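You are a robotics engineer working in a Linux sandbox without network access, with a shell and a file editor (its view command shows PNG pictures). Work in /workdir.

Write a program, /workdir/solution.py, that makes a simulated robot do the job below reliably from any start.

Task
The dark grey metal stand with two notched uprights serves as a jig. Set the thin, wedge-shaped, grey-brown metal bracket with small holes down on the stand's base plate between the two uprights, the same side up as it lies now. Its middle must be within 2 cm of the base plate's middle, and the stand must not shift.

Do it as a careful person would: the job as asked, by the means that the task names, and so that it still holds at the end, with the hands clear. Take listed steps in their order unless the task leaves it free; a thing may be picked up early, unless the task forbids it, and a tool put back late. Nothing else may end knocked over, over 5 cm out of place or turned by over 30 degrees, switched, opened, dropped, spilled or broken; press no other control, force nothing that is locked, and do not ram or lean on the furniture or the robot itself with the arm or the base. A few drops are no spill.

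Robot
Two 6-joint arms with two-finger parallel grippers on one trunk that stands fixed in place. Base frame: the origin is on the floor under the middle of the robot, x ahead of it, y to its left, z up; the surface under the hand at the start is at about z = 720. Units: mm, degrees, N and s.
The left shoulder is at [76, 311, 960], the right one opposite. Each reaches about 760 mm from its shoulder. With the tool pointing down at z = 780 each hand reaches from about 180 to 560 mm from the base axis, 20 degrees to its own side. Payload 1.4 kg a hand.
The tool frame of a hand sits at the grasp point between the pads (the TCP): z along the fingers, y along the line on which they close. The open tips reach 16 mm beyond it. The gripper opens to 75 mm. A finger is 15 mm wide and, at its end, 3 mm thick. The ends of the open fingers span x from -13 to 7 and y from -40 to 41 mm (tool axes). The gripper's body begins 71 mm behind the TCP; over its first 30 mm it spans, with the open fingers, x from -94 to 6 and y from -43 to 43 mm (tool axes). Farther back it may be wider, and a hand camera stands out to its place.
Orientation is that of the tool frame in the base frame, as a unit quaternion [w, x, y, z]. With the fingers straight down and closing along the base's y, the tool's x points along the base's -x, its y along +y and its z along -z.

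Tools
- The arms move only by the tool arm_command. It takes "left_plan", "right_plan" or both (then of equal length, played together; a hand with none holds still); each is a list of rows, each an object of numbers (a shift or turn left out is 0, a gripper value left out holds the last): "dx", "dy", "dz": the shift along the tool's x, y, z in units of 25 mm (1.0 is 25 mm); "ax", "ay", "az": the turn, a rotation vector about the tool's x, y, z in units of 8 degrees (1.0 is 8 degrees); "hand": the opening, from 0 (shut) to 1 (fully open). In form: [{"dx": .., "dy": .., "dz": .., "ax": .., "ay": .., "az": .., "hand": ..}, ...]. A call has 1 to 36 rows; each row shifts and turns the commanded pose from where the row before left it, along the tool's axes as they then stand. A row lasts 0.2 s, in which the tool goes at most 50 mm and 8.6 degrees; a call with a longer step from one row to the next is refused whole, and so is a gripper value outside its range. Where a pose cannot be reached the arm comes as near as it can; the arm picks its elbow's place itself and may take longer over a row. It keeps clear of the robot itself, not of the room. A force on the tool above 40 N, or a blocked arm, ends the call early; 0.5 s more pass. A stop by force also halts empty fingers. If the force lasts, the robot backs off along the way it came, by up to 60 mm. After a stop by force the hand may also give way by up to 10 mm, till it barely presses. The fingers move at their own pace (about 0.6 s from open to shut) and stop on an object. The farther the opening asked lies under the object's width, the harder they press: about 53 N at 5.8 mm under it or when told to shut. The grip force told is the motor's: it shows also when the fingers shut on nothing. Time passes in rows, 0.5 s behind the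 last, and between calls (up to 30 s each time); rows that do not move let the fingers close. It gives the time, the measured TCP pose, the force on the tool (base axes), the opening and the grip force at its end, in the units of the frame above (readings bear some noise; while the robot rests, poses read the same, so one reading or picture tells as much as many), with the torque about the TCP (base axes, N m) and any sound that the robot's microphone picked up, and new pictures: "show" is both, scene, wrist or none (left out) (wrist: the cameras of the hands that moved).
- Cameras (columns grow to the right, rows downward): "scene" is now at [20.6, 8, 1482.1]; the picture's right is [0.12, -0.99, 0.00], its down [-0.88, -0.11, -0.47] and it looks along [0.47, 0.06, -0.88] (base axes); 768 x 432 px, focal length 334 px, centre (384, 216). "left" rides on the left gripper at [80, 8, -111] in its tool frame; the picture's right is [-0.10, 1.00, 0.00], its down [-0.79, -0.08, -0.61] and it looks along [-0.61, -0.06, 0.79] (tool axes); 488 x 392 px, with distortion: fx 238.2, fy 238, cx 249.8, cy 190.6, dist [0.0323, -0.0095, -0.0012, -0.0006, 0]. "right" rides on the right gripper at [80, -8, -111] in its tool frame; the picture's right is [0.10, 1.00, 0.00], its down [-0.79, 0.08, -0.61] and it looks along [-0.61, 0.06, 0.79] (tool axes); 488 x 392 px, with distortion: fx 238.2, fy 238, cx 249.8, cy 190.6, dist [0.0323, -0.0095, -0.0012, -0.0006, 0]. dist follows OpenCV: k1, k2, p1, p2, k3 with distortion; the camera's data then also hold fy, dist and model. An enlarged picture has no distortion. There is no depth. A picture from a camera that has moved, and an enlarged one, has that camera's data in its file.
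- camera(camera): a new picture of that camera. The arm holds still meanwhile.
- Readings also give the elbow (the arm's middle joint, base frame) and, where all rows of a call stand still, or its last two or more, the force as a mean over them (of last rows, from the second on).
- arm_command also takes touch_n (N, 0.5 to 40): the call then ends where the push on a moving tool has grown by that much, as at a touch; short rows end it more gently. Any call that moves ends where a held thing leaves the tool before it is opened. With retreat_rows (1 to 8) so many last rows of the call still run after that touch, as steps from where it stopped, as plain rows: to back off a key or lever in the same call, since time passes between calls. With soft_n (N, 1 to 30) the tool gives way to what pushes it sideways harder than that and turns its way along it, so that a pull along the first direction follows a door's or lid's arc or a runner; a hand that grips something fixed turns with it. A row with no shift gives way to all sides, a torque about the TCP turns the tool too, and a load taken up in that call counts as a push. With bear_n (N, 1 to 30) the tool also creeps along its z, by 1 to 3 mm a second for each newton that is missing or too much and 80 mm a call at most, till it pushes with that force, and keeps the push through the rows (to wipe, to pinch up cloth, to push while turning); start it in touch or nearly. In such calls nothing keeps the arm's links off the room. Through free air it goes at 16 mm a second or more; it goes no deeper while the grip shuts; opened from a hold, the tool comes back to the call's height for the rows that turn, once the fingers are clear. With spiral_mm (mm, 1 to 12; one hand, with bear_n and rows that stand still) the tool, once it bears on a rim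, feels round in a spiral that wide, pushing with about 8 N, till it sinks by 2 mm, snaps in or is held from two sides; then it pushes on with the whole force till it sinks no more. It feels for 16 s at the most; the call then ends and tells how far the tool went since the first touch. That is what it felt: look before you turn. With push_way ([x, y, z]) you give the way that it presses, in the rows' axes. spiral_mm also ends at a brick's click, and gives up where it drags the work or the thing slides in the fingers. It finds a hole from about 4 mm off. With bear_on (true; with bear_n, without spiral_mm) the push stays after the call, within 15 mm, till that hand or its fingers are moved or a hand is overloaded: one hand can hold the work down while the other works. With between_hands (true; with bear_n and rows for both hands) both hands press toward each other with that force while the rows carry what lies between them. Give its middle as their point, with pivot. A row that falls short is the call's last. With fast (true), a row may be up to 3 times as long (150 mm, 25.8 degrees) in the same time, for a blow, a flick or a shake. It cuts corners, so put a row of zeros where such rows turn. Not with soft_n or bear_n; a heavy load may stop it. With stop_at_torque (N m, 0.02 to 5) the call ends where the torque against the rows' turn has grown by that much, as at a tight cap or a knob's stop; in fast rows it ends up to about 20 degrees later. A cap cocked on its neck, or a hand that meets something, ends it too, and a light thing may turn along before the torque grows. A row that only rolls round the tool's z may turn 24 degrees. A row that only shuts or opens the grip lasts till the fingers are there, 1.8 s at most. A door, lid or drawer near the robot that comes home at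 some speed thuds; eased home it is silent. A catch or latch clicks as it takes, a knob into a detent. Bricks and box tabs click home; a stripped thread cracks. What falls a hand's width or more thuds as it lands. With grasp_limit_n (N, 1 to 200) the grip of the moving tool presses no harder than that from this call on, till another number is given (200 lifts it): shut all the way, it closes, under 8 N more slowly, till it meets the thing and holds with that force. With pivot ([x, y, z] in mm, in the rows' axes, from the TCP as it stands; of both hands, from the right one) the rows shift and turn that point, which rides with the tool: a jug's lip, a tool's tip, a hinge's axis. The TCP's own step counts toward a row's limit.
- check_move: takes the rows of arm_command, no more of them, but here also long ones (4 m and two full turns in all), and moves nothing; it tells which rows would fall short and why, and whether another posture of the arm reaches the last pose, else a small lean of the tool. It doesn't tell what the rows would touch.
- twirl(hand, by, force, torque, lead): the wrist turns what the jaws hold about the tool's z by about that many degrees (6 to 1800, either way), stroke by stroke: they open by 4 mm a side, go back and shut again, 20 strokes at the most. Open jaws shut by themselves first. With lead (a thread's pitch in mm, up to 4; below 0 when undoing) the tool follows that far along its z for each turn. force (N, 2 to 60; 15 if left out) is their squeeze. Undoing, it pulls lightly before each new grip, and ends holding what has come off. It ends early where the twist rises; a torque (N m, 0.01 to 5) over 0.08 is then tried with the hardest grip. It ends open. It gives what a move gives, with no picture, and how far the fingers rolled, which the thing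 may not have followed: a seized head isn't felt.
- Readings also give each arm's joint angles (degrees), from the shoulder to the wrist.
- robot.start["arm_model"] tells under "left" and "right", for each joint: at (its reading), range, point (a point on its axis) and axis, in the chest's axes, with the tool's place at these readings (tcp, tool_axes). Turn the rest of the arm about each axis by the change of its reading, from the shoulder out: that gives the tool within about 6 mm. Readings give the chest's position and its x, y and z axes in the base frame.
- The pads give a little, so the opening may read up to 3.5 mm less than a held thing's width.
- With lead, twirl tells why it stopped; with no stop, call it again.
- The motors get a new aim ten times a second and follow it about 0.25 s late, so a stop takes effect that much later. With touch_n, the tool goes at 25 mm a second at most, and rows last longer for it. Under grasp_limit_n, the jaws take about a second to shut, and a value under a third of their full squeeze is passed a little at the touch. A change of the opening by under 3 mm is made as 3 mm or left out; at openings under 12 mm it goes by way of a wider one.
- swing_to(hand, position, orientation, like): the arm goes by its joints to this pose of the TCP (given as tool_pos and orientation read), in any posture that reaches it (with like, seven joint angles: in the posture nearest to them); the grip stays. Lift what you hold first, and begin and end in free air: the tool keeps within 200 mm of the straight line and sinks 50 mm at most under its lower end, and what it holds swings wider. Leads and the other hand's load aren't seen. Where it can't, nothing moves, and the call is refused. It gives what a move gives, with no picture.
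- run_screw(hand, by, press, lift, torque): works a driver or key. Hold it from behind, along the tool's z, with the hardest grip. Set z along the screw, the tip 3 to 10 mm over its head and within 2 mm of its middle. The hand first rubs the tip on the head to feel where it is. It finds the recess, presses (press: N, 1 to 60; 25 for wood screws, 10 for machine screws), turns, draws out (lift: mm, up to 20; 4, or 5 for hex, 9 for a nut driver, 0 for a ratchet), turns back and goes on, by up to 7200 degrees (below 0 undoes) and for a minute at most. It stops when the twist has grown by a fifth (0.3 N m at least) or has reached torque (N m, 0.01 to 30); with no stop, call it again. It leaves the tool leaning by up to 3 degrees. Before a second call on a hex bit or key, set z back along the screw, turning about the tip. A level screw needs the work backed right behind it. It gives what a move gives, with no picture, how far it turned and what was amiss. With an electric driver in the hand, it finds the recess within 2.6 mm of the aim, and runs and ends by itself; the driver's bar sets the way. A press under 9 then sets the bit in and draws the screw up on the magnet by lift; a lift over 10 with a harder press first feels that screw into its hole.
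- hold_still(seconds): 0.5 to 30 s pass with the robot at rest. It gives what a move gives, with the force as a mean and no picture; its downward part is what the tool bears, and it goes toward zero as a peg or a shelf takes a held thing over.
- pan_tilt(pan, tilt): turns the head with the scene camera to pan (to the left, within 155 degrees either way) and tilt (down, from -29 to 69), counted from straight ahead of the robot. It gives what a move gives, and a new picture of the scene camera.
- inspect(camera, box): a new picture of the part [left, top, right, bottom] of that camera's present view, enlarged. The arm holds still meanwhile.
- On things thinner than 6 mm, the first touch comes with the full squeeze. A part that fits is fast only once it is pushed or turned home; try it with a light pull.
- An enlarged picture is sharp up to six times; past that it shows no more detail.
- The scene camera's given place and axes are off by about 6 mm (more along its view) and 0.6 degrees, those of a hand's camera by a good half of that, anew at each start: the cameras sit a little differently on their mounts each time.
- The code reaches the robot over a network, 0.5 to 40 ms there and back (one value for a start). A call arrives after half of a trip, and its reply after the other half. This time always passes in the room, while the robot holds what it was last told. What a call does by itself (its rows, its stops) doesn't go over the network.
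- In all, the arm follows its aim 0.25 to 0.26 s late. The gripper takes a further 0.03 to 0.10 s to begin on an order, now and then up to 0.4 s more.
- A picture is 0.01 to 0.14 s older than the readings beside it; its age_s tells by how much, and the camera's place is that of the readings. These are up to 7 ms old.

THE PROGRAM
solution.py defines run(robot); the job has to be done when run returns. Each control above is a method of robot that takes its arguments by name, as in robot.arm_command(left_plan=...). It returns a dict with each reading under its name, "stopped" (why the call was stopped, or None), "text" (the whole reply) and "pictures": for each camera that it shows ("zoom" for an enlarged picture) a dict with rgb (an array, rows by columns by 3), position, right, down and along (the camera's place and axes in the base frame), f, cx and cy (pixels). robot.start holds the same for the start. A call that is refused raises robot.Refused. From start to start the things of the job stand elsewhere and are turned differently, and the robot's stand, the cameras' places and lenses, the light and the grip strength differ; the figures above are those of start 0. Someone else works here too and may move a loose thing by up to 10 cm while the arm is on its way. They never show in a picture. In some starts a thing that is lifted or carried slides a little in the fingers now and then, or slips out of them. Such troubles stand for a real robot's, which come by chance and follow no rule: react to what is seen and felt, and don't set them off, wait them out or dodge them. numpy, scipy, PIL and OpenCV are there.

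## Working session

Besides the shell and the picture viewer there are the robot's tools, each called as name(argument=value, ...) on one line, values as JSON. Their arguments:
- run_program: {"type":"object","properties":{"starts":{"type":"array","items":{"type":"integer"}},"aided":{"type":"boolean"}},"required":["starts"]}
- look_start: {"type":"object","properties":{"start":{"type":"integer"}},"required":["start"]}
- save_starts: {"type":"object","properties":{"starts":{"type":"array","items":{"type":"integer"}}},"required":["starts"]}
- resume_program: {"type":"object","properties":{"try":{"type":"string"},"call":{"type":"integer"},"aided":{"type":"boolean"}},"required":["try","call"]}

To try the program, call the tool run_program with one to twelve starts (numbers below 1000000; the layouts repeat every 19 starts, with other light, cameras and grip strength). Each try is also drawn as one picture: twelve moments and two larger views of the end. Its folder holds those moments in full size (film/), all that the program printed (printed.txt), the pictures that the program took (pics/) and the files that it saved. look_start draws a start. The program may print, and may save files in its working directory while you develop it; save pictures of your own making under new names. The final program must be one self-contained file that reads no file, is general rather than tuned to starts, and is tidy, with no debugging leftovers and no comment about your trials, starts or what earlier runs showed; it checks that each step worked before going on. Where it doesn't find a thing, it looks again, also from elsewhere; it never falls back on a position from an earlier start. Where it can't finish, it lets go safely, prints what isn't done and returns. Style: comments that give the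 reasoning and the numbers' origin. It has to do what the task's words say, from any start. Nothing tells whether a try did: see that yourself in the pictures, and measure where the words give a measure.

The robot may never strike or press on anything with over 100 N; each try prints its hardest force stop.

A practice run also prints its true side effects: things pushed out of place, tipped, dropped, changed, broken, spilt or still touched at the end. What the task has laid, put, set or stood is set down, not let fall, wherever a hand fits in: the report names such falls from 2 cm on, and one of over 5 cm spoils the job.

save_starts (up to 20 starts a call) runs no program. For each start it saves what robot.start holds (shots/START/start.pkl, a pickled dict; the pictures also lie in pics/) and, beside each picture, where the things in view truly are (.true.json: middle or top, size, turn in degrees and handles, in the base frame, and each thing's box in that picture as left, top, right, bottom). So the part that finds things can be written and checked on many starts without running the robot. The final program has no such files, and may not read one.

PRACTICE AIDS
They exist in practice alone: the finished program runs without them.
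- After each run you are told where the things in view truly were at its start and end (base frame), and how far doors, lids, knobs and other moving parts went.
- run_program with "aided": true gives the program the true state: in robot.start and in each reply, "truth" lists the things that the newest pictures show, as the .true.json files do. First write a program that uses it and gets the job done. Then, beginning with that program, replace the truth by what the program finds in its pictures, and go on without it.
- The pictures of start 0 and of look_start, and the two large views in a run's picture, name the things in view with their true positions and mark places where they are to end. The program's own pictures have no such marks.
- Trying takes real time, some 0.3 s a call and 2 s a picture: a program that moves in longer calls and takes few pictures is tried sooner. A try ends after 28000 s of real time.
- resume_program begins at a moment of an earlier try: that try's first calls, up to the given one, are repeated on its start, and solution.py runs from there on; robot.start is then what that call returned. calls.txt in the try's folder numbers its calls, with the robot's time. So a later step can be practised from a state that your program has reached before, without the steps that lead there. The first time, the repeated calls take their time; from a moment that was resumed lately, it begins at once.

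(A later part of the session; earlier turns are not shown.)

```bash
cd /workdir && ls -la . src dev runs && cat src/a_head.py
```

```text
.:
total 64
drwxr-xr-x  9 agent agent  4096 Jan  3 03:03 .
drwxr-xr-x 22 root  root   4096 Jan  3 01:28 ..
drwxr-xr-x  2 agent agent  4096 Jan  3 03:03 dev
drwxr-xr-x  2 agent agent  4096 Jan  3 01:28 pics
drwxr-xr-x 20 agent agent  4096 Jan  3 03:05 runs
drwxr-xr-x 40 agent agent  4096 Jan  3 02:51 shots
-rw-r--r--  1 agent agent 26663 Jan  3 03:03 solution.py
drwxr-xr-x  2 agent agent  4096 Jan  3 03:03 src
drwxr-xr-x  3 agent agent  4096 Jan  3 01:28 start0
drwxr-xr-x  2 agent agent  4096 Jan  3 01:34 v

dev:
total 76
drwxr-xr-x 2 agent agent 4096 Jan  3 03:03 .
drwxr-xr-x 9 agent agent 4096 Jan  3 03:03 ..
-rw-r--r-- 1 agent agent 1260 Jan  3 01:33 e1.py
-rw-r--r-- 1 agent agent  904 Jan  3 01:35 e2.py
-rw-r--r-- 1 agent agent 1764 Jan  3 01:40 e3.py
-rw-r--r-- 1 agent agent 1190 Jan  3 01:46 e4.py
-rw-r--r-- 1 agent agent 2048 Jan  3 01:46 e4b.py
-rw-r--r-- 1 agent agent 1151 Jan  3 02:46 e5.py
-rw-r--r-- 1 agent agent 2029 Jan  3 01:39 lib.py
-rw-r--r-- 1 agent agent  654 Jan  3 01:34 mont.py
-rw-r--r-- 1 agent agent 1796 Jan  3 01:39 mv.py
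-rw-r--r-- 1 agent agent 3285 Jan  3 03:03 stub.py
-rw-r--r-- 1 agent agent  936 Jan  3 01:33 t1.py
-rw-r--r-- 1 agent agent 2023 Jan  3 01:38 t2.py
-rw-r--r-- 1 agent agent 1176 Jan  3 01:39 t3.py
-rw-r--r-- 1 agent agent 1615 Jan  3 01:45 t4.py
-rw-r--r-- 1 agent agent 1232 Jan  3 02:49 t5.py
-rw-r--r-- 1 agent agent  348 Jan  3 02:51 t6.py
-rw-r--r-- 1 agent agent  597 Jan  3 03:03 tp.py

runs:
total 80
drwxr-xr-x 20 agent agent 4096 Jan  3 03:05 .
drwxr-xr-x  9 agent agent 4096 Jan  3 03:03 ..
drwxr-xr-x  4 agent agent 4096 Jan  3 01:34 002_start4
drwxr-xr-x  4 agent agent 4096 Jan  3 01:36 003_start4
drwxr-xr-x  4 agent agent 4096 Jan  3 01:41 004_start4
drwxr-xr-x  4 agent agent 4096 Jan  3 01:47 005_start0
drwxr-xr-x  4 agent agent 4096 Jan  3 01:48 005_start4
drwxr-xr-x  4 agent agent 4096 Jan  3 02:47 006_start7
drwxr-xr-x  4 agent agent 4096 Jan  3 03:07 008_start19
drwxr-xr-x  4 agent agent 4096 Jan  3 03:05 008_start20
drwxr-xr-x  4 agent agent 4096 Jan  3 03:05 008_start21
drwxr-xr-x  4 agent agent 4096 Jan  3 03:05 008_start22
drwxr-xr-x  4 agent agent 4096 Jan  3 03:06 008_start23
drwxr-xr-x  4 agent agent 4096 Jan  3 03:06 008_start24
drwxr-xr-x  4 agent agent 4096 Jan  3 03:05 008_start25
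drwxr-xr-x  4 agent agent 4096 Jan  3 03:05 008_start26
drwxr-xr-x  4 agent agent 4096 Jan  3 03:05 008_start27
drwxr-xr-x  4 agent agent 4096 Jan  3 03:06 008_start28
drwxr-xr-x  4 agent agent 4096 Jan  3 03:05 008_start29
drwxr-xr-x  4 agent agent 4096 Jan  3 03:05 008_start30

src:
total 40
drwxr-xr-x 2 agent agent 4096 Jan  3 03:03 .
drwxr-xr-x 9 agent agent 4096 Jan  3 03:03 ..
-rw-r--r-- 1 agent agent 5745 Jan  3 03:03 a_head.py
-rw-r--r-- 1 agent agent 9273 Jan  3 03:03 c_plan.py
-rw-r--r-- 1 agent agent 8360 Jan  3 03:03 d_job.py
"""Set the wedge-shaped bracket down on the middle of the stand's base plate.

The bracket is a 1 mm sheet, too thin to be taken by its edges, but one of its long edges is bent
up into a low lip. The hand pinches that lip. The work goes in rounds:

1. With both arms drawn back, the head camera finds the stand and the bracket.
2. If the bracket lies on the middle of the base plate, the job is done.
3. If no hand can both pinch it and reach the stand, shut fingertips slide it to a better place.
4. Otherwise a hand pinches it, carries it low over the mat, brings it in between the uprights
   from the side and sets it down.

The arms' readings are off by millimetres and degrees, so near the work every aim is taken from the
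hand's own camera. Any surprise (a thing has been moved, the grip has missed, the bracket has
slipped) ends the round, and the next one begins with a new look.

Units are mm and degrees. A pose is a 4 x 4 matrix in the base frame.
"""
import itertools
from collections import namedtuple

import cv2
import numpy as np
from scipy.spatial.transform import Rotation

TABLE_Z = 720.0

# Bracket, measured in enlarged pictures. Its frame lies under the middle of its outline, with x
# toward the narrow end and z up. The outline runs anticlockwise; its second edge bears the lip.
BRACKET_OUTLINE = np.array([[45.0, -5.0], [45.0, 5.0], [-45.0, 28.0], [-45.0, -28.0]])
SHEET, LIP_HEIGHT = 1.0, 4.7
LIP_HEADING = 166.0             # from the narrow to the wide end
PINCH_AT = (-5.0, 17.0, SHEET)  # on the lip, abreast of the centre of mass, so that it hangs level
PRESS_AT = (-10.0, 0.0, SHEET)  # on the centre of mass, so that it slides without turning

# Stand, measured likewise. Its frame lies under the middle of the base plate, with x along it.
PLATE_LENGTH, PLATE_WIDTH, PLATE_TOP = 200.0, 70.0, 8.0
UPRIGHT_X, UPRIGHT_THICKNESS, UPRIGHT_WIDTH = 78.0, 4.0, 60.0
UPRIGHT_HEIGHTS = (57.0, 67.0)

# A hand's pose is that of its tool frame moved to the corner of the fingertips that touches first.
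TIP = np.array([5.0, 0.0, 16.0])
FULL_OPENING = 75.0
PINCH_OPENING = 27.0    # the inner finger lands well inside the sheet, which is 36 mm wide there
RELEASE_OPENING = 14.0  # under 12 mm the gripper would go by way of a wider opening anyway

LOOK_HEIGHT = 45.0   # from here the fingers hide none of the bracket from the hand's camera
CARRY_HEIGHT = 36.0  # clears the plate despite 12 mm of sag; a slip from here is a short fall
SAFE_HEIGHT = 135.0  # every part of the hand is above the uprights
GOOD_ENOUGH = 13.0   # of the 20 mm allowed, which leaves room for the error of measuring


class Setback(Exception):
    """The round cannot go on; the message says why."""


# ---------------------------------------------------------------------------------------- poses

def shift(x=0.0, y=0.0, z=0.0):
    pose = np.eye(4)
    pose[:3, 3] = x, y, z
    return pose


def turn(x=0.0, y=0.0, z=0.0):
    """The pose that is turned by this rotation vector."""
    pose = np.eye(4)
    pose[:3, :3] = cv2.Rodrigues(np.radians(np.array([x, y, z], float)))[0]
    return pose


def inverse(pose):
    return np.linalg.inv(pose)


def apply(pose, points):
    """Points given in a frame (or in each of a stack of frames), in the frame above it."""
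    return points @ np.swapaxes(pose[..., :3, :3], -1, -2) + pose[..., None, :3, 3]


def yaw_of(pose):
    return np.degrees(np.arctan2(pose[1, 0], pose[0, 0]))


def slope_of(pose):
    return np.degrees(np.arccos(np.clip(pose[2, 2], -1, 1)))


def level(pose, z=None):
    """The same place and heading without any slope, at another height if one is given."""
    return shift(*pose[:2, 3], pose[2, 3] if z is None else z) @ turn(z=yaw_of(pose))


def turn_between(a, b):
    """The rotation vector, in a's axes, that leads from a to b."""
    return Rotation.from_matrix(a[:3, :3].T @ b[:3, :3]).as_rotvec(degrees=True)


def apart(a, b):
    """The distance between two poses as seen from above."""
    return float(np.linalg.norm(a[:2, 3] - b[:2, 3]))


def steps_along(poses, longest, widest):
    """Straight lines through the poses, cut into steps no longer and no wider in angle than given."""
    steps = [poses[0]]
    for a, b in zip(poses, poses[1:]):
        way, angle = b[:3, 3] - a[:3, 3], turn_between(a, b)
        count = int(max(np.linalg.norm(way) / longest, np.linalg.norm(angle) / widest)) + 1
        steps += [shift(*way * s) @ a @ turn(*angle * s) for s in np.arange(1, count + 1) / count]
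    return np.array(steps)


def hand_down(heading, tilt, roll=0.0):
    """Fingers pointing down, then tilted forward toward the heading; the camera rides behind."""
    return turn(z=heading) @ turn(y=180.0 - tilt) @ turn(z=roll)


def box_corners(low, high):
    return np.array(list(itertools.product(*zip(low, high))), float)


def upright_box(end):
    """The lowest and the highest corner of the upright at this end (1 or -1) of the stand."""
    x = end * UPRIGHT_X
    return (np.array([x - UPRIGHT_THICKNESS / 2, -UPRIGHT_WIDTH / 2, 0.0]),
            np.array([x + UPRIGHT_THICKNESS / 2, UPRIGHT_WIDTH / 2, max(UPRIGHT_HEIGHTS)]))


PLATE_BOX = (np.array([-PLATE_LENGTH / 2, -PLATE_WIDTH / 2, 0.0]),
             np.array([PLATE_LENGTH / 2, PLATE_WIDTH / 2, PLATE_TOP]))


def finger_points(opening, sign):
    """Points over one finger, in the hand's frame: a pyramid 78 mm long with a blunt end."""
    return np.array([[2.0 - s * (10.0 + 0.76 * back), sign * (opening / 2 + t * (3.0 + 0.36 * back)), -back]
                     for back in np.linspace(0, 78, 7) for s in (0, 0.5, 1) for t in (0, 1)])


def over_plate(pose, stand):
    x, y, _ = (inverse(stand) @ pose)[:3, 3]
    return abs(x) < PLATE_LENGTH / 2 and abs(y) < PLATE_WIDTH / 2
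```

```bash
cd /workdir && cat src/c_plan.py
```

```text
# ------------------------------------------------------------------------------------- planning

Pinch = namedtuple("Pinch", "side grip route")  # grip: the hand in the bracket's frame
Slide = namedtuple("Slide", "side grip way")

SIDE_SIGN = {"left": 1.0, "right": -1.0}
BRACKET_POINTS = np.array([[*(a + (b - a) * s), 0.0] for s in np.arange(6) / 6
                           for a, b in zip(BRACKET_OUTLINE, np.roll(BRACKET_OUTLINE, -1, axis=0))])
BODY_POINTS = np.array([[x, y, -71.0] for x in np.linspace(-94, 6, 6) for y in np.linspace(-43, 43, 5)]) - TIP
CAMERA_RADIUS = 22.0  # its housing is a cube of 27 mm, with its middle 13 mm behind the lens


def camera_middle(side):
    return np.array([[88.0, 9.0 * SIDE_SIGN[side], -121.0]]) - TIP


def spare_reach(side, hands):
    """How far each of these hand poses is from the arm's limits, in mm; below 0 it is beyond them.

    The lengths are those of robot.start["arm_model"]. All joints up to the wrist lie in one upright
    plane through the shoulder, so their angles follow from the place of the wrist.
    """
    upper_arm, forearm, forearm_bend, wrist_link = 264.0, 252.3, 13.8, 74.0
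    x, y, z = hands[:, :3, 0], hands[:, :3, 1], hands[:, :3, 2]
    wrist = hands[:, :3, 3] - (44.0 + TIP[0]) * x - (166.3 + TIP[2]) * z - [60.0, 300.0 * SIDE_SIGN[side], 960.0]
    radius = np.hypot(wrist[:, 0], wrist[:, 1])
    out = wrist * [1, 1, 0] / radius[:, None]
    across = np.cross([0, 0, 1], out)
    link = np.arctan2(z[:, 2], np.sum(z * out, axis=1))
    ahead, up = radius - 20.0 - wrist_link * np.cos(link), wrist[:, 2] - wrist_link * np.sin(link)
    span = np.hypot(ahead, up)
    bend = np.arccos(np.clip((forearm ** 2 + span ** 2 - upper_arm ** 2) / (2 * forearm * span), -1, 1))
    pitch = np.degrees(np.arctan2(up, ahead) - bend - link) - forearm_bend
    roll = np.degrees(np.arctan2(np.sum(x * across, axis=1), np.sum(y * across, axis=1)))
    camera = apply(hands, camera_middle(side))[:, 0]
    off_platform = np.maximum(camera[:, 0] - 170.0, camera[:, 2] - 880.0)  # as check_move tells
    per_degree = 4.0  # the hand is about 240 mm long
    return np.min([upper_arm + forearm - span, span - 150.0, per_degree * (88.0 - np.abs(pitch)),
                   per_degree * (118.0 - np.abs(roll)), off_platform], axis=0)


def gap_to_stand(points, stand, with_plate):
    """For each set of points, the least distance to the uprights, and to the plate if asked."""
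    local = apply(inverse(stand), points)
    boxes = [upright_box(1), upright_box(-1)] + [PLATE_BOX] * with_plate
    return np.min([np.linalg.norm(local - np.clip(local, low, high), axis=-1).min(axis=-1)
                   for low, high in boxes], axis=0)


def hand_room(side, hands, opening, stand, with_plate=False):
    """For each hand pose, the least of its spare reach and its gaps to the stand and the table."""
    fingers = np.vstack([finger_points(opening, sign) for sign in (1, -1)])
    body, camera = apply(hands, BODY_POINTS), apply(hands, camera_middle(side))
    return np.min([spare_reach(side, hands),
                   gap_to_stand(apply(hands, fingers), stand, with_plate),
                   gap_to_stand(body, stand, with_plate),
                   gap_to_stand(camera, stand, with_plate) - CAMERA_RADIUS,
                   body[..., 2].min(axis=-1) - stand[2, 3],
                   camera[:, 0, 2] - CAMERA_RADIUS - stand[2, 3]], axis=0)


def clutter_cost(side, hands, ground):
    """A price for low parts of the hand over loose things, which stand up to about 50 mm high."""
    low = np.concatenate([apply(hands, BODY_POINTS), apply(hands, camera_middle(side)) - [0, 0, CAMERA_RADIUS]], axis=1)
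    return 100.0 * float(np.max(ground.clutter(low) * (low[..., 2] < TABLE_Z + 55.0)))


def above(hand, height):
    """A pose over this one. It is drawn back as it rises, because the arm reaches less up there."""
    back = max(0.0, height - 30.0) * 0.4 * hand[:2, 2] / max(np.linalg.norm(hand[:2, 2]), 0.3)
    return shift(*-back, height) @ hand


def routes_to_plate(bracket, stand):
    """Ways for the lifted bracket to a pose lengthwise over the plate's middle.

    It is carried lower than the uprights, so it comes in from one side. 90 mm beside the plate's
    middle line it passes the uprights with some 30 mm to spare.
    """
    start = level(bracket, stand[2, 3] + CARRY_HEIGHT)
    x, y, _ = (inverse(stand) @ start)[:3, 3]
    for end in (0.0, 180.0):
        def at(along, aside):
            return stand @ shift(along, aside, CARRY_HEIGHT) @ turn(z=end)
        if abs(x) < 30.0:
            yield [start, at(0, 0)]
        for aside in (90.0, -90.0):
            corner = [] if y / aside > 1 else [shift(*at(x, aside)[:3, 3]) @ turn(z=yaw_of(start))]
            yield [start, *corner, at(0, aside), at(0, 0)]


def plan_pinch(bracket, stand, ground, slack, sides=("right", "left")):
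    """The best way to pinch the bracket and take it to the plate with one hand, or None.

    Tilting the hand along the lip keeps the fingertips level and lengthens the reach. Beyond 35
    degrees the camera comes too near the table. slack is the room asked for at the pinch.
    """
    best, best_cost = None, np.inf
    on_mat = not over_plate(bracket, stand)
    grips = [(tilt, shift(*PINCH_AT) @ hand_down(heading, tilt))
             for heading in (LIP_HEADING, LIP_HEADING - 180.0) for tilt in range(0, 36, 5)]
    picks = np.array([bracket @ grip for _, grip in grips])
    routes = None
    for side in sides:
        rooms = hand_room(side, picks, PINCH_OPENING, stand)
        if on_mat:  # a finger that lands on the plate's edge cannot reach down to the lip
            rooms[hand_room(side, picks, PINCH_OPENING, stand, with_plate=True) < 8.0] = -1.0
        for (tilt, grip), pick, room in zip(grips, picks, rooms):
            if room < slack:
                continue
            way_in = steps_along([pick, above(pick, LOOK_HEIGHT), above(pick, SAFE_HEIGHT)], 20.0, 10.0)
            if hand_room(side, way_in, PINCH_OPENING, stand).min() < min(slack, 10.0):
                continue
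            routes = routes or [(route, steps_along(route + [route[-1] @ shift(z=PLATE_TOP - CARRY_HEIGHT)], 15.0, 8.0))
                                for route in routes_to_plate(bracket, stand)]
            for route, steps in routes:
                outlines = apply(steps, BRACKET_POINTS)
                gaps = gap_to_stand(outlines, stand, with_plate=False)
                route_room = hand_room(side, steps @ grip, RELEASE_OPENING, stand).min()
                if route_room < min(slack, 12.0) or gaps.min() < min(15.0, gaps[0] - 1.0):
                    continue
                cost = (abs(tilt - 18.0) + 0.7 * len(steps) + 8.0 * ground.unsafe(outlines).mean(axis=1).sum()
                        + 2.0 * max(0.0, 35.0 - min(room, route_room)) + clutter_cost(side, pick[None], ground))
                if cost < best_cost:
                    best, best_cost = Pinch(side, grip, route), cost
    return best


def sliding_hand(bracket, way, stand, ground):
    """The best hand and pose to press on the bracket and draw it along this way, or None."""
    best, best_cost = None, np.inf
    press = (bracket @ shift(*PRESS_AT))[:3, 3]
    for side, sign in SIDE_SIGN.items():
        outward = np.degrees(np.arctan2(press[1] - 300.0 * sign, press[0] - 60.0))
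        # Rolled by 90 degrees, the camera is out of the way of a steeper tilt.
        for swing, tilt, roll in itertools.product((0, 35, -35, 70, -70), range(5, 56, 10), (0, 90, -90)):
            cost = abs(tilt - 18.0) + 0.3 * (abs(swing) + abs(roll))
            hand = shift(*press) @ hand_down(outward + swing, tilt, roll)
            if cost >= best_cost or spare_reach(side, hand[None])[0] < 8.0:
                continue
            end = shift(*way) @ hand
            steps = steps_along([above(hand, SAFE_HEIGHT), above(hand, LOOK_HEIGHT), hand, end,
                                 above(end, SAFE_HEIGHT)], 20.0, 10.0)
            room = hand_room(side, steps, 0.0, stand).min()
            cost += 2.0 * max(0.0, 30.0 - room) + clutter_cost(side, steps, ground)
            if room >= 8.0 and cost < best_cost:
                best, best_cost = Slide(side, inverse(bracket) @ hand, way), cost
    return best


def plan_slide(bracket, stand, ground, slack):
    """The shortest slide over free mat to a place where the bracket is easily pinched, or None."""
    outline = apply(bracket, BRACKET_POINTS)
    choices = []
    for way in itertools.product(np.arange(-300.0, 301.0, 20.0), repeat=2):
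        length = np.hypot(*way)
        if not 30.0 < length <= 300.0:
            continue
        outlines = outline + np.linspace(0, 1, int(length / 15) + 2)[:, None, None] * [*way, 0.0]
        gaps = gap_to_stand(outlines, stand, with_plate=True)
        if gaps.min() >= min(25.0, gaps[0] - 0.5) and gaps[-1] >= 25.0:
            unsafe = ground.unsafe(outlines).mean(axis=1)
            choices.append((length + 150.0 * unsafe.sum() + 600.0 * unsafe[-1], way))
    for _, way in sorted(choices):
        if plan_pinch(shift(*way) @ bracket, stand, ground, slack):
            slide = sliding_hand(bracket, way, stand, ground)
            if slide:
                return slide
    return None
```

```bash
cd /workdir && cat src/d_job.py dev/stub.py dev/lib.py dev/mv.py dev/mont.py
```

```text
# --------------------------------------------------------------------------------------- moving

class Arm:
    """One arm. Its soft joints rest up to 12 mm off their aim, so aim and reading are kept apart."""

    def __init__(self, robot, side):
        self.robot, self.side = robot, side
        self.read(robot.start)
        self.aim = self.pose
        self.parked = False

    def read(self, reply):
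        w, x, y, z = reply[self.side + "_orientation"]
        tool = shift(*reply[self.side + "_tool_pos"])
        tool[:3, :3] = Rotation.from_quat([x, y, z, w]).as_matrix()
        self.pose = tool @ shift(*TIP)
        self.opening = reply[self.side + "_width"]

    def go(self, *poses, step=40.0, opening=None):
        """Aim at these poses in turn, along straight lines, with so many mm to a row of 0.2 s."""
        tools = steps_along([self.aim, *poses], step, 7.5) @ shift(*-TIP)
        rows = [dict(zip(("dx", "dy", "dz", "ax", "ay", "az"),
                         np.r_[(inverse(a) @ b)[:3, 3] / 25.0, turn_between(a, b) / 8.0].tolist()))
                for a, b in zip(tools, tools[1:])]
        if opening is not None:
            rows[0]["hand"] = opening / FULL_OPENING
            rows += [{"dx": 0.0}] * (4 - len(rows))  # time for the fingers to get there
        self.parked = False
        for first in range(0, len(rows), 36):
            reply = self.robot.arm_command(**{self.side + "_plan": rows[first:first + 36]})
            self.read(reply)
            if reply["stopped"]:
                self.aim = self.pose
                raise Setback(f"the {self.side} arm stopped: {reply['stopped']}")
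        self.aim = poses[-1]
        if np.linalg.norm(self.lag()) > 45.0:
            self.aim = self.pose
            raise Setback(f"the {self.side} arm did not get to its aim")

    def lag(self):
        return self.aim[:3, 3] - self.pose[:3, 3]

    def steer(self, pose, step=15.0):
        """Bring the reading, rather than the aim, to this pose nearby."""
        self.go(shift(*np.clip(self.lag(), -12.0, 12.0)) @ pose, step=step)

    def set_opening(self, opening):
        self.go(self.aim, opening=opening)

    def touch_down(self, pose, step):
        """Go down to a pose where the hand should touch, and on in steps till it sinks no more.

        Joint friction hides so light a touch from the force reading, but the height tells. The arm
        presses with only about 0.35 N for each mm that its aim lies deeper.
        """
        self.steer(pose, step=5.0)
        for _ in range(int(18.0 / step)):
            height = self.pose[2, 3]
            self.go(shift(z=-step) @ self.aim, step=step + 1.0)
            if height - self.pose[2, 3] < 0.4 * step:
                break
        else:
            raise Setback("the hand found nothing under it")
        if self.pose[2, 3] > pose[2, 3] + 8.0:
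            raise Setback("the hand was held up above the work")

    def look(self):
        """A picture from the hand's camera, in which the gripper itself is marked as hidden."""
        reply = self.robot.camera(camera=self.side)
        view = View(reply["pictures"][self.side])
        for sign in (1, -1):
            view.hide(apply(self.pose, finger_points(self.opening, sign)))
        view.hide(apply(self.pose, box_corners((-99, -75, -87), (1, 75, -78))))
        return view

    def park(self):
        """Rise clear of the work, then draw back in front of the shoulder, out of the head's view."""
        if self.parked:
            return
        rise = TABLE_Z + SAFE_HEIGHT - self.pose[2, 3]
        if rise > 0:
            here = shift(*self.pose[:3, 3] - self.aim[:3, 3]) @ self.aim
            self.go(above(here, min(rise, LOOK_HEIGHT)), above(here, rise), step=20.0)
        self.go(shift(260.0, 340.0 * SIDE_SIGN[self.side], 970.0) @ hand_down(0.0, 0.0))
        self.parked = True


# -------------------------------------------------------------------------------------- the job

class Job:
    def __init__(self, robot):
        self.robot = robot
        self.arms = {side: Arm(robot, side) for side in SIDE_SIGN}
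        self.stand = self.bracket = self.ground = None
        self.slack = 20.0  # room asked for at a pinch: the head camera is off by up to 15 mm

    def survey(self):
        STUB

    def is_done(self):
        return apart(self.bracket, self.stand) < GOOD_ENOUGH and slope_of(self.bracket) < 8.0

    def hover(self, arm, grip, opening):
        """Go over the bracket and return its pose as this hand's camera and readings give it."""
        hand = level(self.bracket) @ grip
        arm.go(above(hand, SAFE_HEIGHT), opening=opening)
        arm.go(above(hand, LOOK_HEIGHT), step=20.0)
        seen = self.see_bracket(arm, self.bracket)
        if seen is None or apart(seen, self.bracket) > 35.0 or abs(turn_between(seen, self.bracket)[2]) > 15.0:
            raise Setback("the bracket is no longer where it was")
        return seen

    def slide(self, plan):
        """Press the shut fingertips on the bracket and draw it over the mat."""
        arm = self.arms[plan.side]
        seen = self.hover(arm, plan.grip, 0.0)
        hand = shift(*(seen @ plan.grip)[:3, 3] - (level(seen) @ plan.grip)[:3, 3]) @ level(seen) @ plan.grip
        arm.steer(shift(z=14.0) @ hand)
        arm.touch_down(hand, step=6.0)
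        end = arm.pose[:2, 3] + plan.way
        arm.go(shift(*plan.way) @ arm.aim, step=10.0)
        arm.go(shift(*np.clip(end - arm.pose[:2, 3], -20.0, 20.0)) @ arm.aim, step=10.0)  # the wrist gives way

    def pinch(self, plan):
        """Take the bracket by its lip and lift it. Returns the plan as it stands after a close look."""
        arm = self.arms[plan.side]
        seen = self.hover(arm, plan.grip, PINCH_OPENING)
        # From here on, things are taken to be where this hand's readings put them.
        self.stand = shift(*seen[:3, 3] - self.bracket[:3, 3]) @ self.stand
        plan = plan_pinch(level(seen), self.stand, self.ground, 4.0, sides=(plan.side,))
        if plan is None:
            self.slack += 12.0
            raise Setback("seen from close by, there is no room to pinch the bracket")
        arm.go(above(seen @ plan.grip, 30.0), step=20.0)
        arm.steer(shift(z=14.0) @ seen @ plan.grip)
        seen = self.see_bracket(arm, seen)
        if seen is None:
            raise Setback("the bracket went out of sight under the hand")
        arm.touch_down(seen @ plan.grip, step=6.0)
        arm.set_opening(0.0)
        arm.go(shift(z=4.0) @ plan.route[0] @ plan.grip, step=10.0)
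        return plan

    def place(self, plan):
        """Carry the bracket along its route, checking the grip and the stand, and set it down."""
        arm = self.arms[plan.side]
        grip = self.check_grip(arm, plan.grip)
        if len(plan.route) > 2:
            arm.go(*[pose @ plan.grip for pose in plan.route[1:-1]], step=20.0)
        goal_on_stand = shift(z=PLATE_TOP - CARRY_HEIGHT) @ inverse(self.stand) @ plan.route[-1]
        for height in (22.0, 10.0):
            grip = self.check_grip(arm, grip)
            stand = self.see_stand(arm, grip)
            hand = stand @ goal_on_stand @ grip
            arm.steer(shift(z=height) @ hand)
        arm.touch_down(hand, step=4.0)
        arm.set_opening(RELEASE_OPENING)

    def one_round(self):
        """Look, and do the next step. Returns True if the look shows that the job is done."""
        for arm in self.arms.values():
            arm.park()
        self.survey()
        if self.is_done():
            return True
        slack = 8.0 if over_plate(self.bracket, self.stand) else self.slack
        plan = plan_pinch(level(self.bracket), self.stand, self.ground, slack)
        if plan:
            self.place(self.pinch(plan))
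            return False
        plan = plan_slide(level(self.bracket), self.stand, self.ground, self.slack + 15.0)
        if plan is None:
            raise Setback("neither hand can reach the bracket")
        self.slide(plan)
        return False


def run(robot):
    job = Job(robot)
    for _ in range(8):
        try:
            if job.one_round():
                print(f"Done: the bracket lies {apart(job.bracket, job.stand):.0f} mm from the plate's middle.")
                return
        except Setback as setback:
            print(f"Starting over: {setback}.")
    print("Not done")

class View:
    def __init__(s,pic): s.pic=pic; s.hid=[]
    def hide(s,p): s.hid.append(p)
class Ground:
    def __init__(s,stand): pass
    def clutter(s,p): return np.zeros(p.shape[:-1])
    def unsafe(s,p): return ((p[...,1]-p[...,0])/2**.5>-270).astype(float)
import pickle
DATA=[]
def tpose(t):
    if t['name'].startswith('bent'): return shift(*t['centre'][:2],t['centre'][2]-2.3)@turn(z=t['yaw'])
    return shift(*t['centre'][:2],720)@turn(z=t['yaw']+90)
class Spy:
    def __init__(s,r): s.r=r; s.start=r.start; s.Refused=r.Refused; s.T={}; s.note(r.start)
    def note(s,rep):
        for t in rep.get('truth',[]):
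            if t['name'] in('bent shield plate','soldering iron rest'):
                k=t['name'][0]
                if k in s.T and (s.T[k]['centre']!=t['centre'] or s.T[k]['yaw']!=t['yaw']): print('      truth',k,t['centre'],t['yaw'],t['tilt'])
                s.T[k]=t
    def __getattr__(s,n):
        def f(**k):
            rep=getattr(s.r,n)(**k); s.note(rep); s.last=rep
            if n=='arm_command':
                h=[x for x in k if x.endswith('plan')][0][:-5]
                print(f"  {rep['time']:.1f}",h,len(k[h+'_plan']),rep[h+'_tool_pos'],rep[h+'_contact_force'],rep[h+'_width'],rep['stopped'] or '')
            return rep
        return f
def rec(job,tag,pic,arm=None,**k):
    DATA.append(dict(tag=tag,pic=pic,T=dict(job.robot.T),side=arm and arm.side,hand=arm and arm.pose,opening=arm and arm.opening,**k)); pickle.dump(DATA,open('data.pkl','wb'))
def pr(P,pic):
    d=np.atleast_2d(P)-pic['position']; z=d@pic['along']
    return np.c_[d@pic['right']/z*pic['f']+pic['cx'],d@pic['down']/z*pic['f']+pic['cy']]
def survey(s):
    R=s.robot
    pic=R.pan_tilt(pan=0,tilt=60)['pictures']['scene']; rec(s,'scene',pic)
    def zoom(P):
        uv=pr(P,pic); lo=np.maximum(uv.min(0),0); hi=np.minimum(uv.max(0),[768,432])
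        return R.inspect(camera='scene',box=[int(lo[0]),int(lo[1]),int(hi[0]),int(hi[1])])['pictures']['zoom']
    rec(s,'over',zoom(box_corners((200,-380,720),(800,380,720))))
    s.bracket,s.stand=tpose(R.T['b']),tpose(R.T['s']); s.ground=Ground(None)
    rec(s,'zb',zoom(apply(s.bracket,box_corners((-70,-70,0),(70,70,0)))))
    rec(s,'zs',zoom(apply(s.stand,box_corners((-120,-55,0),(120,55,67)))))
    print('SURVEY',R.T['b']['centre'],R.T['b']['yaw'],R.T['b']['tilt'],R.T['s']['centre'],R.T['s']['yaw'])
def see_bracket(s,arm,guess):
    v=arm.look(); rec(s,'hb',v.pic,arm,guess=guess); return tpose(s.robot.T['b'])
def check_grip(s,arm,grip):
    v=arm.look(); rec(s,'grip',v.pic,arm,grip=grip)
    g=inverse(tpose(s.robot.T['b']))@arm.pose
    print('   grip',(g[:3,3]-grip[:3,3]).round(1),s.robot.T['b']['tilt'])
    if np.linalg.norm(g[:3,3]-PINCH_AT)>22: arm.set_opening(14); raise Setback('lost')
    return grip
def see_stand(s,arm,grip): return tpose(s.robot.T['s'])
Job.survey,Job.see_bracket,Job.check_grip,Job.see_stand=survey,see_bracket,check_grip,see_stand
_pp,_ps=Job.pinch,Job.slide
def desc(p): return p.side,round(slope_of(p.grip@turn(y=180))),round(yaw_of(p.grip))
def pinch(s,p): print('PINCH',desc(p),[r[:2,3].round() for r in p.route]); return _pp(s,p)
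def slide(s,p): print('SLIDE',desc(p),p.way); return _ps(s,p)
Job.pinch,Job.slide=pinch,slide
_run=run
def run(robot): _run(Spy(robot))
import numpy as np, cv2, pickle, time
from scipy.spatial.transform import Rotation as Rot
np.set_printoptions(precision=2, suppress=True, linewidth=160)
def rv(v): return cv2.Rodrigues(np.asarray(v,float).reshape(3,1))[0]
def logr(R): return Rot.from_matrix(R).as_rotvec()
def q2R(q): return Rot.from_quat([q[1],q[2],q[3],q[0]]).as_matrix()
def R2q(R):
    x,y,z,w=Rot.from_matrix(R).as_quat(); return [float(w),float(x),float(y),float(z)]
DOWN=np.diag([-1.,1,-1])
def Rz(a): return rv([0,0,np.radians(a)])
def Ry(a): return rv([0,np.radians(a),0])
def Rx(a): return rv([np.radians(a),0,0])
class Kin:
    def __init__(s,start,h):
        m=start['arm_model'][h]; k=[0,1,3,4,5,6]
        c=np.array(start['chest position'])
        s.at=np.array(m['at'])[k]; s.rng=np.array(m['range'])[k]
        s.pt=np.array(m['point'])[k]+c; s.ax=np.array(m['axis'])[k]; s.ax/=np.linalg.norm(s.ax,axis=1)[:,None]
        s.tcp=np.array(m['tcp'])+c; s.R=Rot.from_matrix(np.array(m['tool_axes']).T).as_matrix()
    def fk(s,q,full=False):
        R=np.eye(3); t=np.zeros(3); P=[];A=[]
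        for i in range(6):
            P.append(R@s.pt[i]+t); A.append(R@s.ax[i])
            Q=rv(s.ax[i]*np.radians(q[i]-s.at[i]))
            t=t+R@(s.pt[i]-Q@s.pt[i]); R=R@Q
        if full: return R@s.tcp+t,R@s.R,np.array(P),np.array(A)
        return R@s.tcp+t,R@s.R
    def ik(s,p,R,q=None,n=60):
        q=np.array(s.at if q is None else q,float)
        for it in range(n):
            p0,R0,P,A=s.fk(q,True)
            e=np.r_[p-p0,200*logr(R@R0.T)]
            if np.linalg.norm(e)<0.05: break
            J=np.vstack([np.cross(A,p0-P).T,200*A.T])
            d=np.degrees(np.linalg.solve(J.T@J+25*np.eye(6),J.T@e))
            d*=min(1,20/np.abs(d).max())
            q=np.clip(q+d,s.rng[:,0],s.rng[:,1])
        return q,np.linalg.norm(e)
def load(p):
    import json
    d=json.load(open(p+'.json')); d={k:(np.array(v) if isinstance(v,list) else v) for k,v in d.items()}; d['rgb']=np.ascontiguousarray(cv2.imread(p+'.png')[:,:,::-1]); return d
class Arm:
    def __init__(s,robot,h):
        s.r=robot; s.h=h; s.last=robot.start; s.K=Kin(robot.start,h)
        s.p,s.R=s.pose()
    def pose(s): return np.array(s.last[s.h+'_tool_pos'],float),q2R(s.last[s.h+'_orientation'])
    def go(s,p,R=None,hand=None,step=40,turn=7,still=0,**kw):
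        R=s.R if R is None else R; p=np.array(p,float)
        w=logr(s.R.T@R); n=int(max(1,np.ceil(np.linalg.norm(p-s.p)/step),np.ceil(np.degrees(np.linalg.norm(w))/turn)))
        rows=[];Rc=s.R
        for i in range(n):
            d=Rc.T@(p-s.p)/n/25; a=np.degrees(w)/n/8
            row=dict(zip(['dx','dy','dz','ax','ay','az'],map(float,np.r_[d,a])))
            if hand is not None: row['hand']=hand
            rows.append(row); Rc=Rc@rv(w/n)
        rows+=[{'dx':0.}]*still
        s.last=s.r.arm_command(**{s.h+'_plan':rows},**kw)
        s.p,s.R=p,R
        m,Rm=s.pose()
        print(s.h,'cmd',p,'err',m-p,np.degrees(logr(Rm@R.T)),'F',s.last[s.h+'_contact_force'],'w',s.last[s.h+'_width'],'q',s.last[s.h+'_joint angles'],s.last['stopped'])
        return s.last
def truth(r,n):
    for t in r.get('truth',[]):
        if t['name']==n: return t
def proj(P,pic):
    d=np.atleast_2d(P)-pic['position']; z=d@pic['along']
    return np.c_[d@pic['right']/z*pic['f']+pic['cx'],d@pic['down']/z*pic['f']+pic['cy']]
def zoom_at(robot,cam,pic,P,half):
    u,v=proj(P,pic)[0]; H,W=pic['rgb'].shape[:2]
    u=np.clip(u,half,W-half);v=np.clip(v,half,H-half)
    return robot.inspect(camera=cam,box=[int(u-half),int(v-half),int(u+half),int(v+half)])
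def backproj(uv,pic,z):
    uv=np.atleast_2d(uv).astype(float)
    d=np.outer((uv[:,0]-pic['cx'])/pic['f'],pic['right'])+np.outer((uv[:,1]-pic['cy'])/pic['f'],pic['down'])+pic['along']
    return pic['position']+d*((z-pic['position'][2])/d[:,2])[:,None]
import sys,cv2,numpy as np
def mont(out,ims,cols,labels=None):
    H=max(i.shape[0] for i in ims);W=max(i.shape[1] for i in ims)
    rows=(len(ims)+cols-1)//cols
    M=np.zeros((rows*H,cols*W,3),np.uint8)
    for k,i in enumerate(ims):
        if i.ndim==2: i=cv2.cvtColor(i,cv2.COLOR_GRAY2BGR)
        y,x=k//cols*H,k%cols*W
        M[y:y+i.shape[0],x:x+i.shape[1]]=i
        if labels: cv2.putText(M,labels[k],(x+4,y+16),0,0.5,(0,255,255),1)
    cv2.imwrite(out,M)
if __name__=='__main__':
    fs=sys.argv[3:]
    mont(sys.argv[1],[cv2.imread(f) for f in fs],int(sys.argv[2]),[f.replace('runs/','').replace('/pics','').replace('.png','') for f in fs])
```

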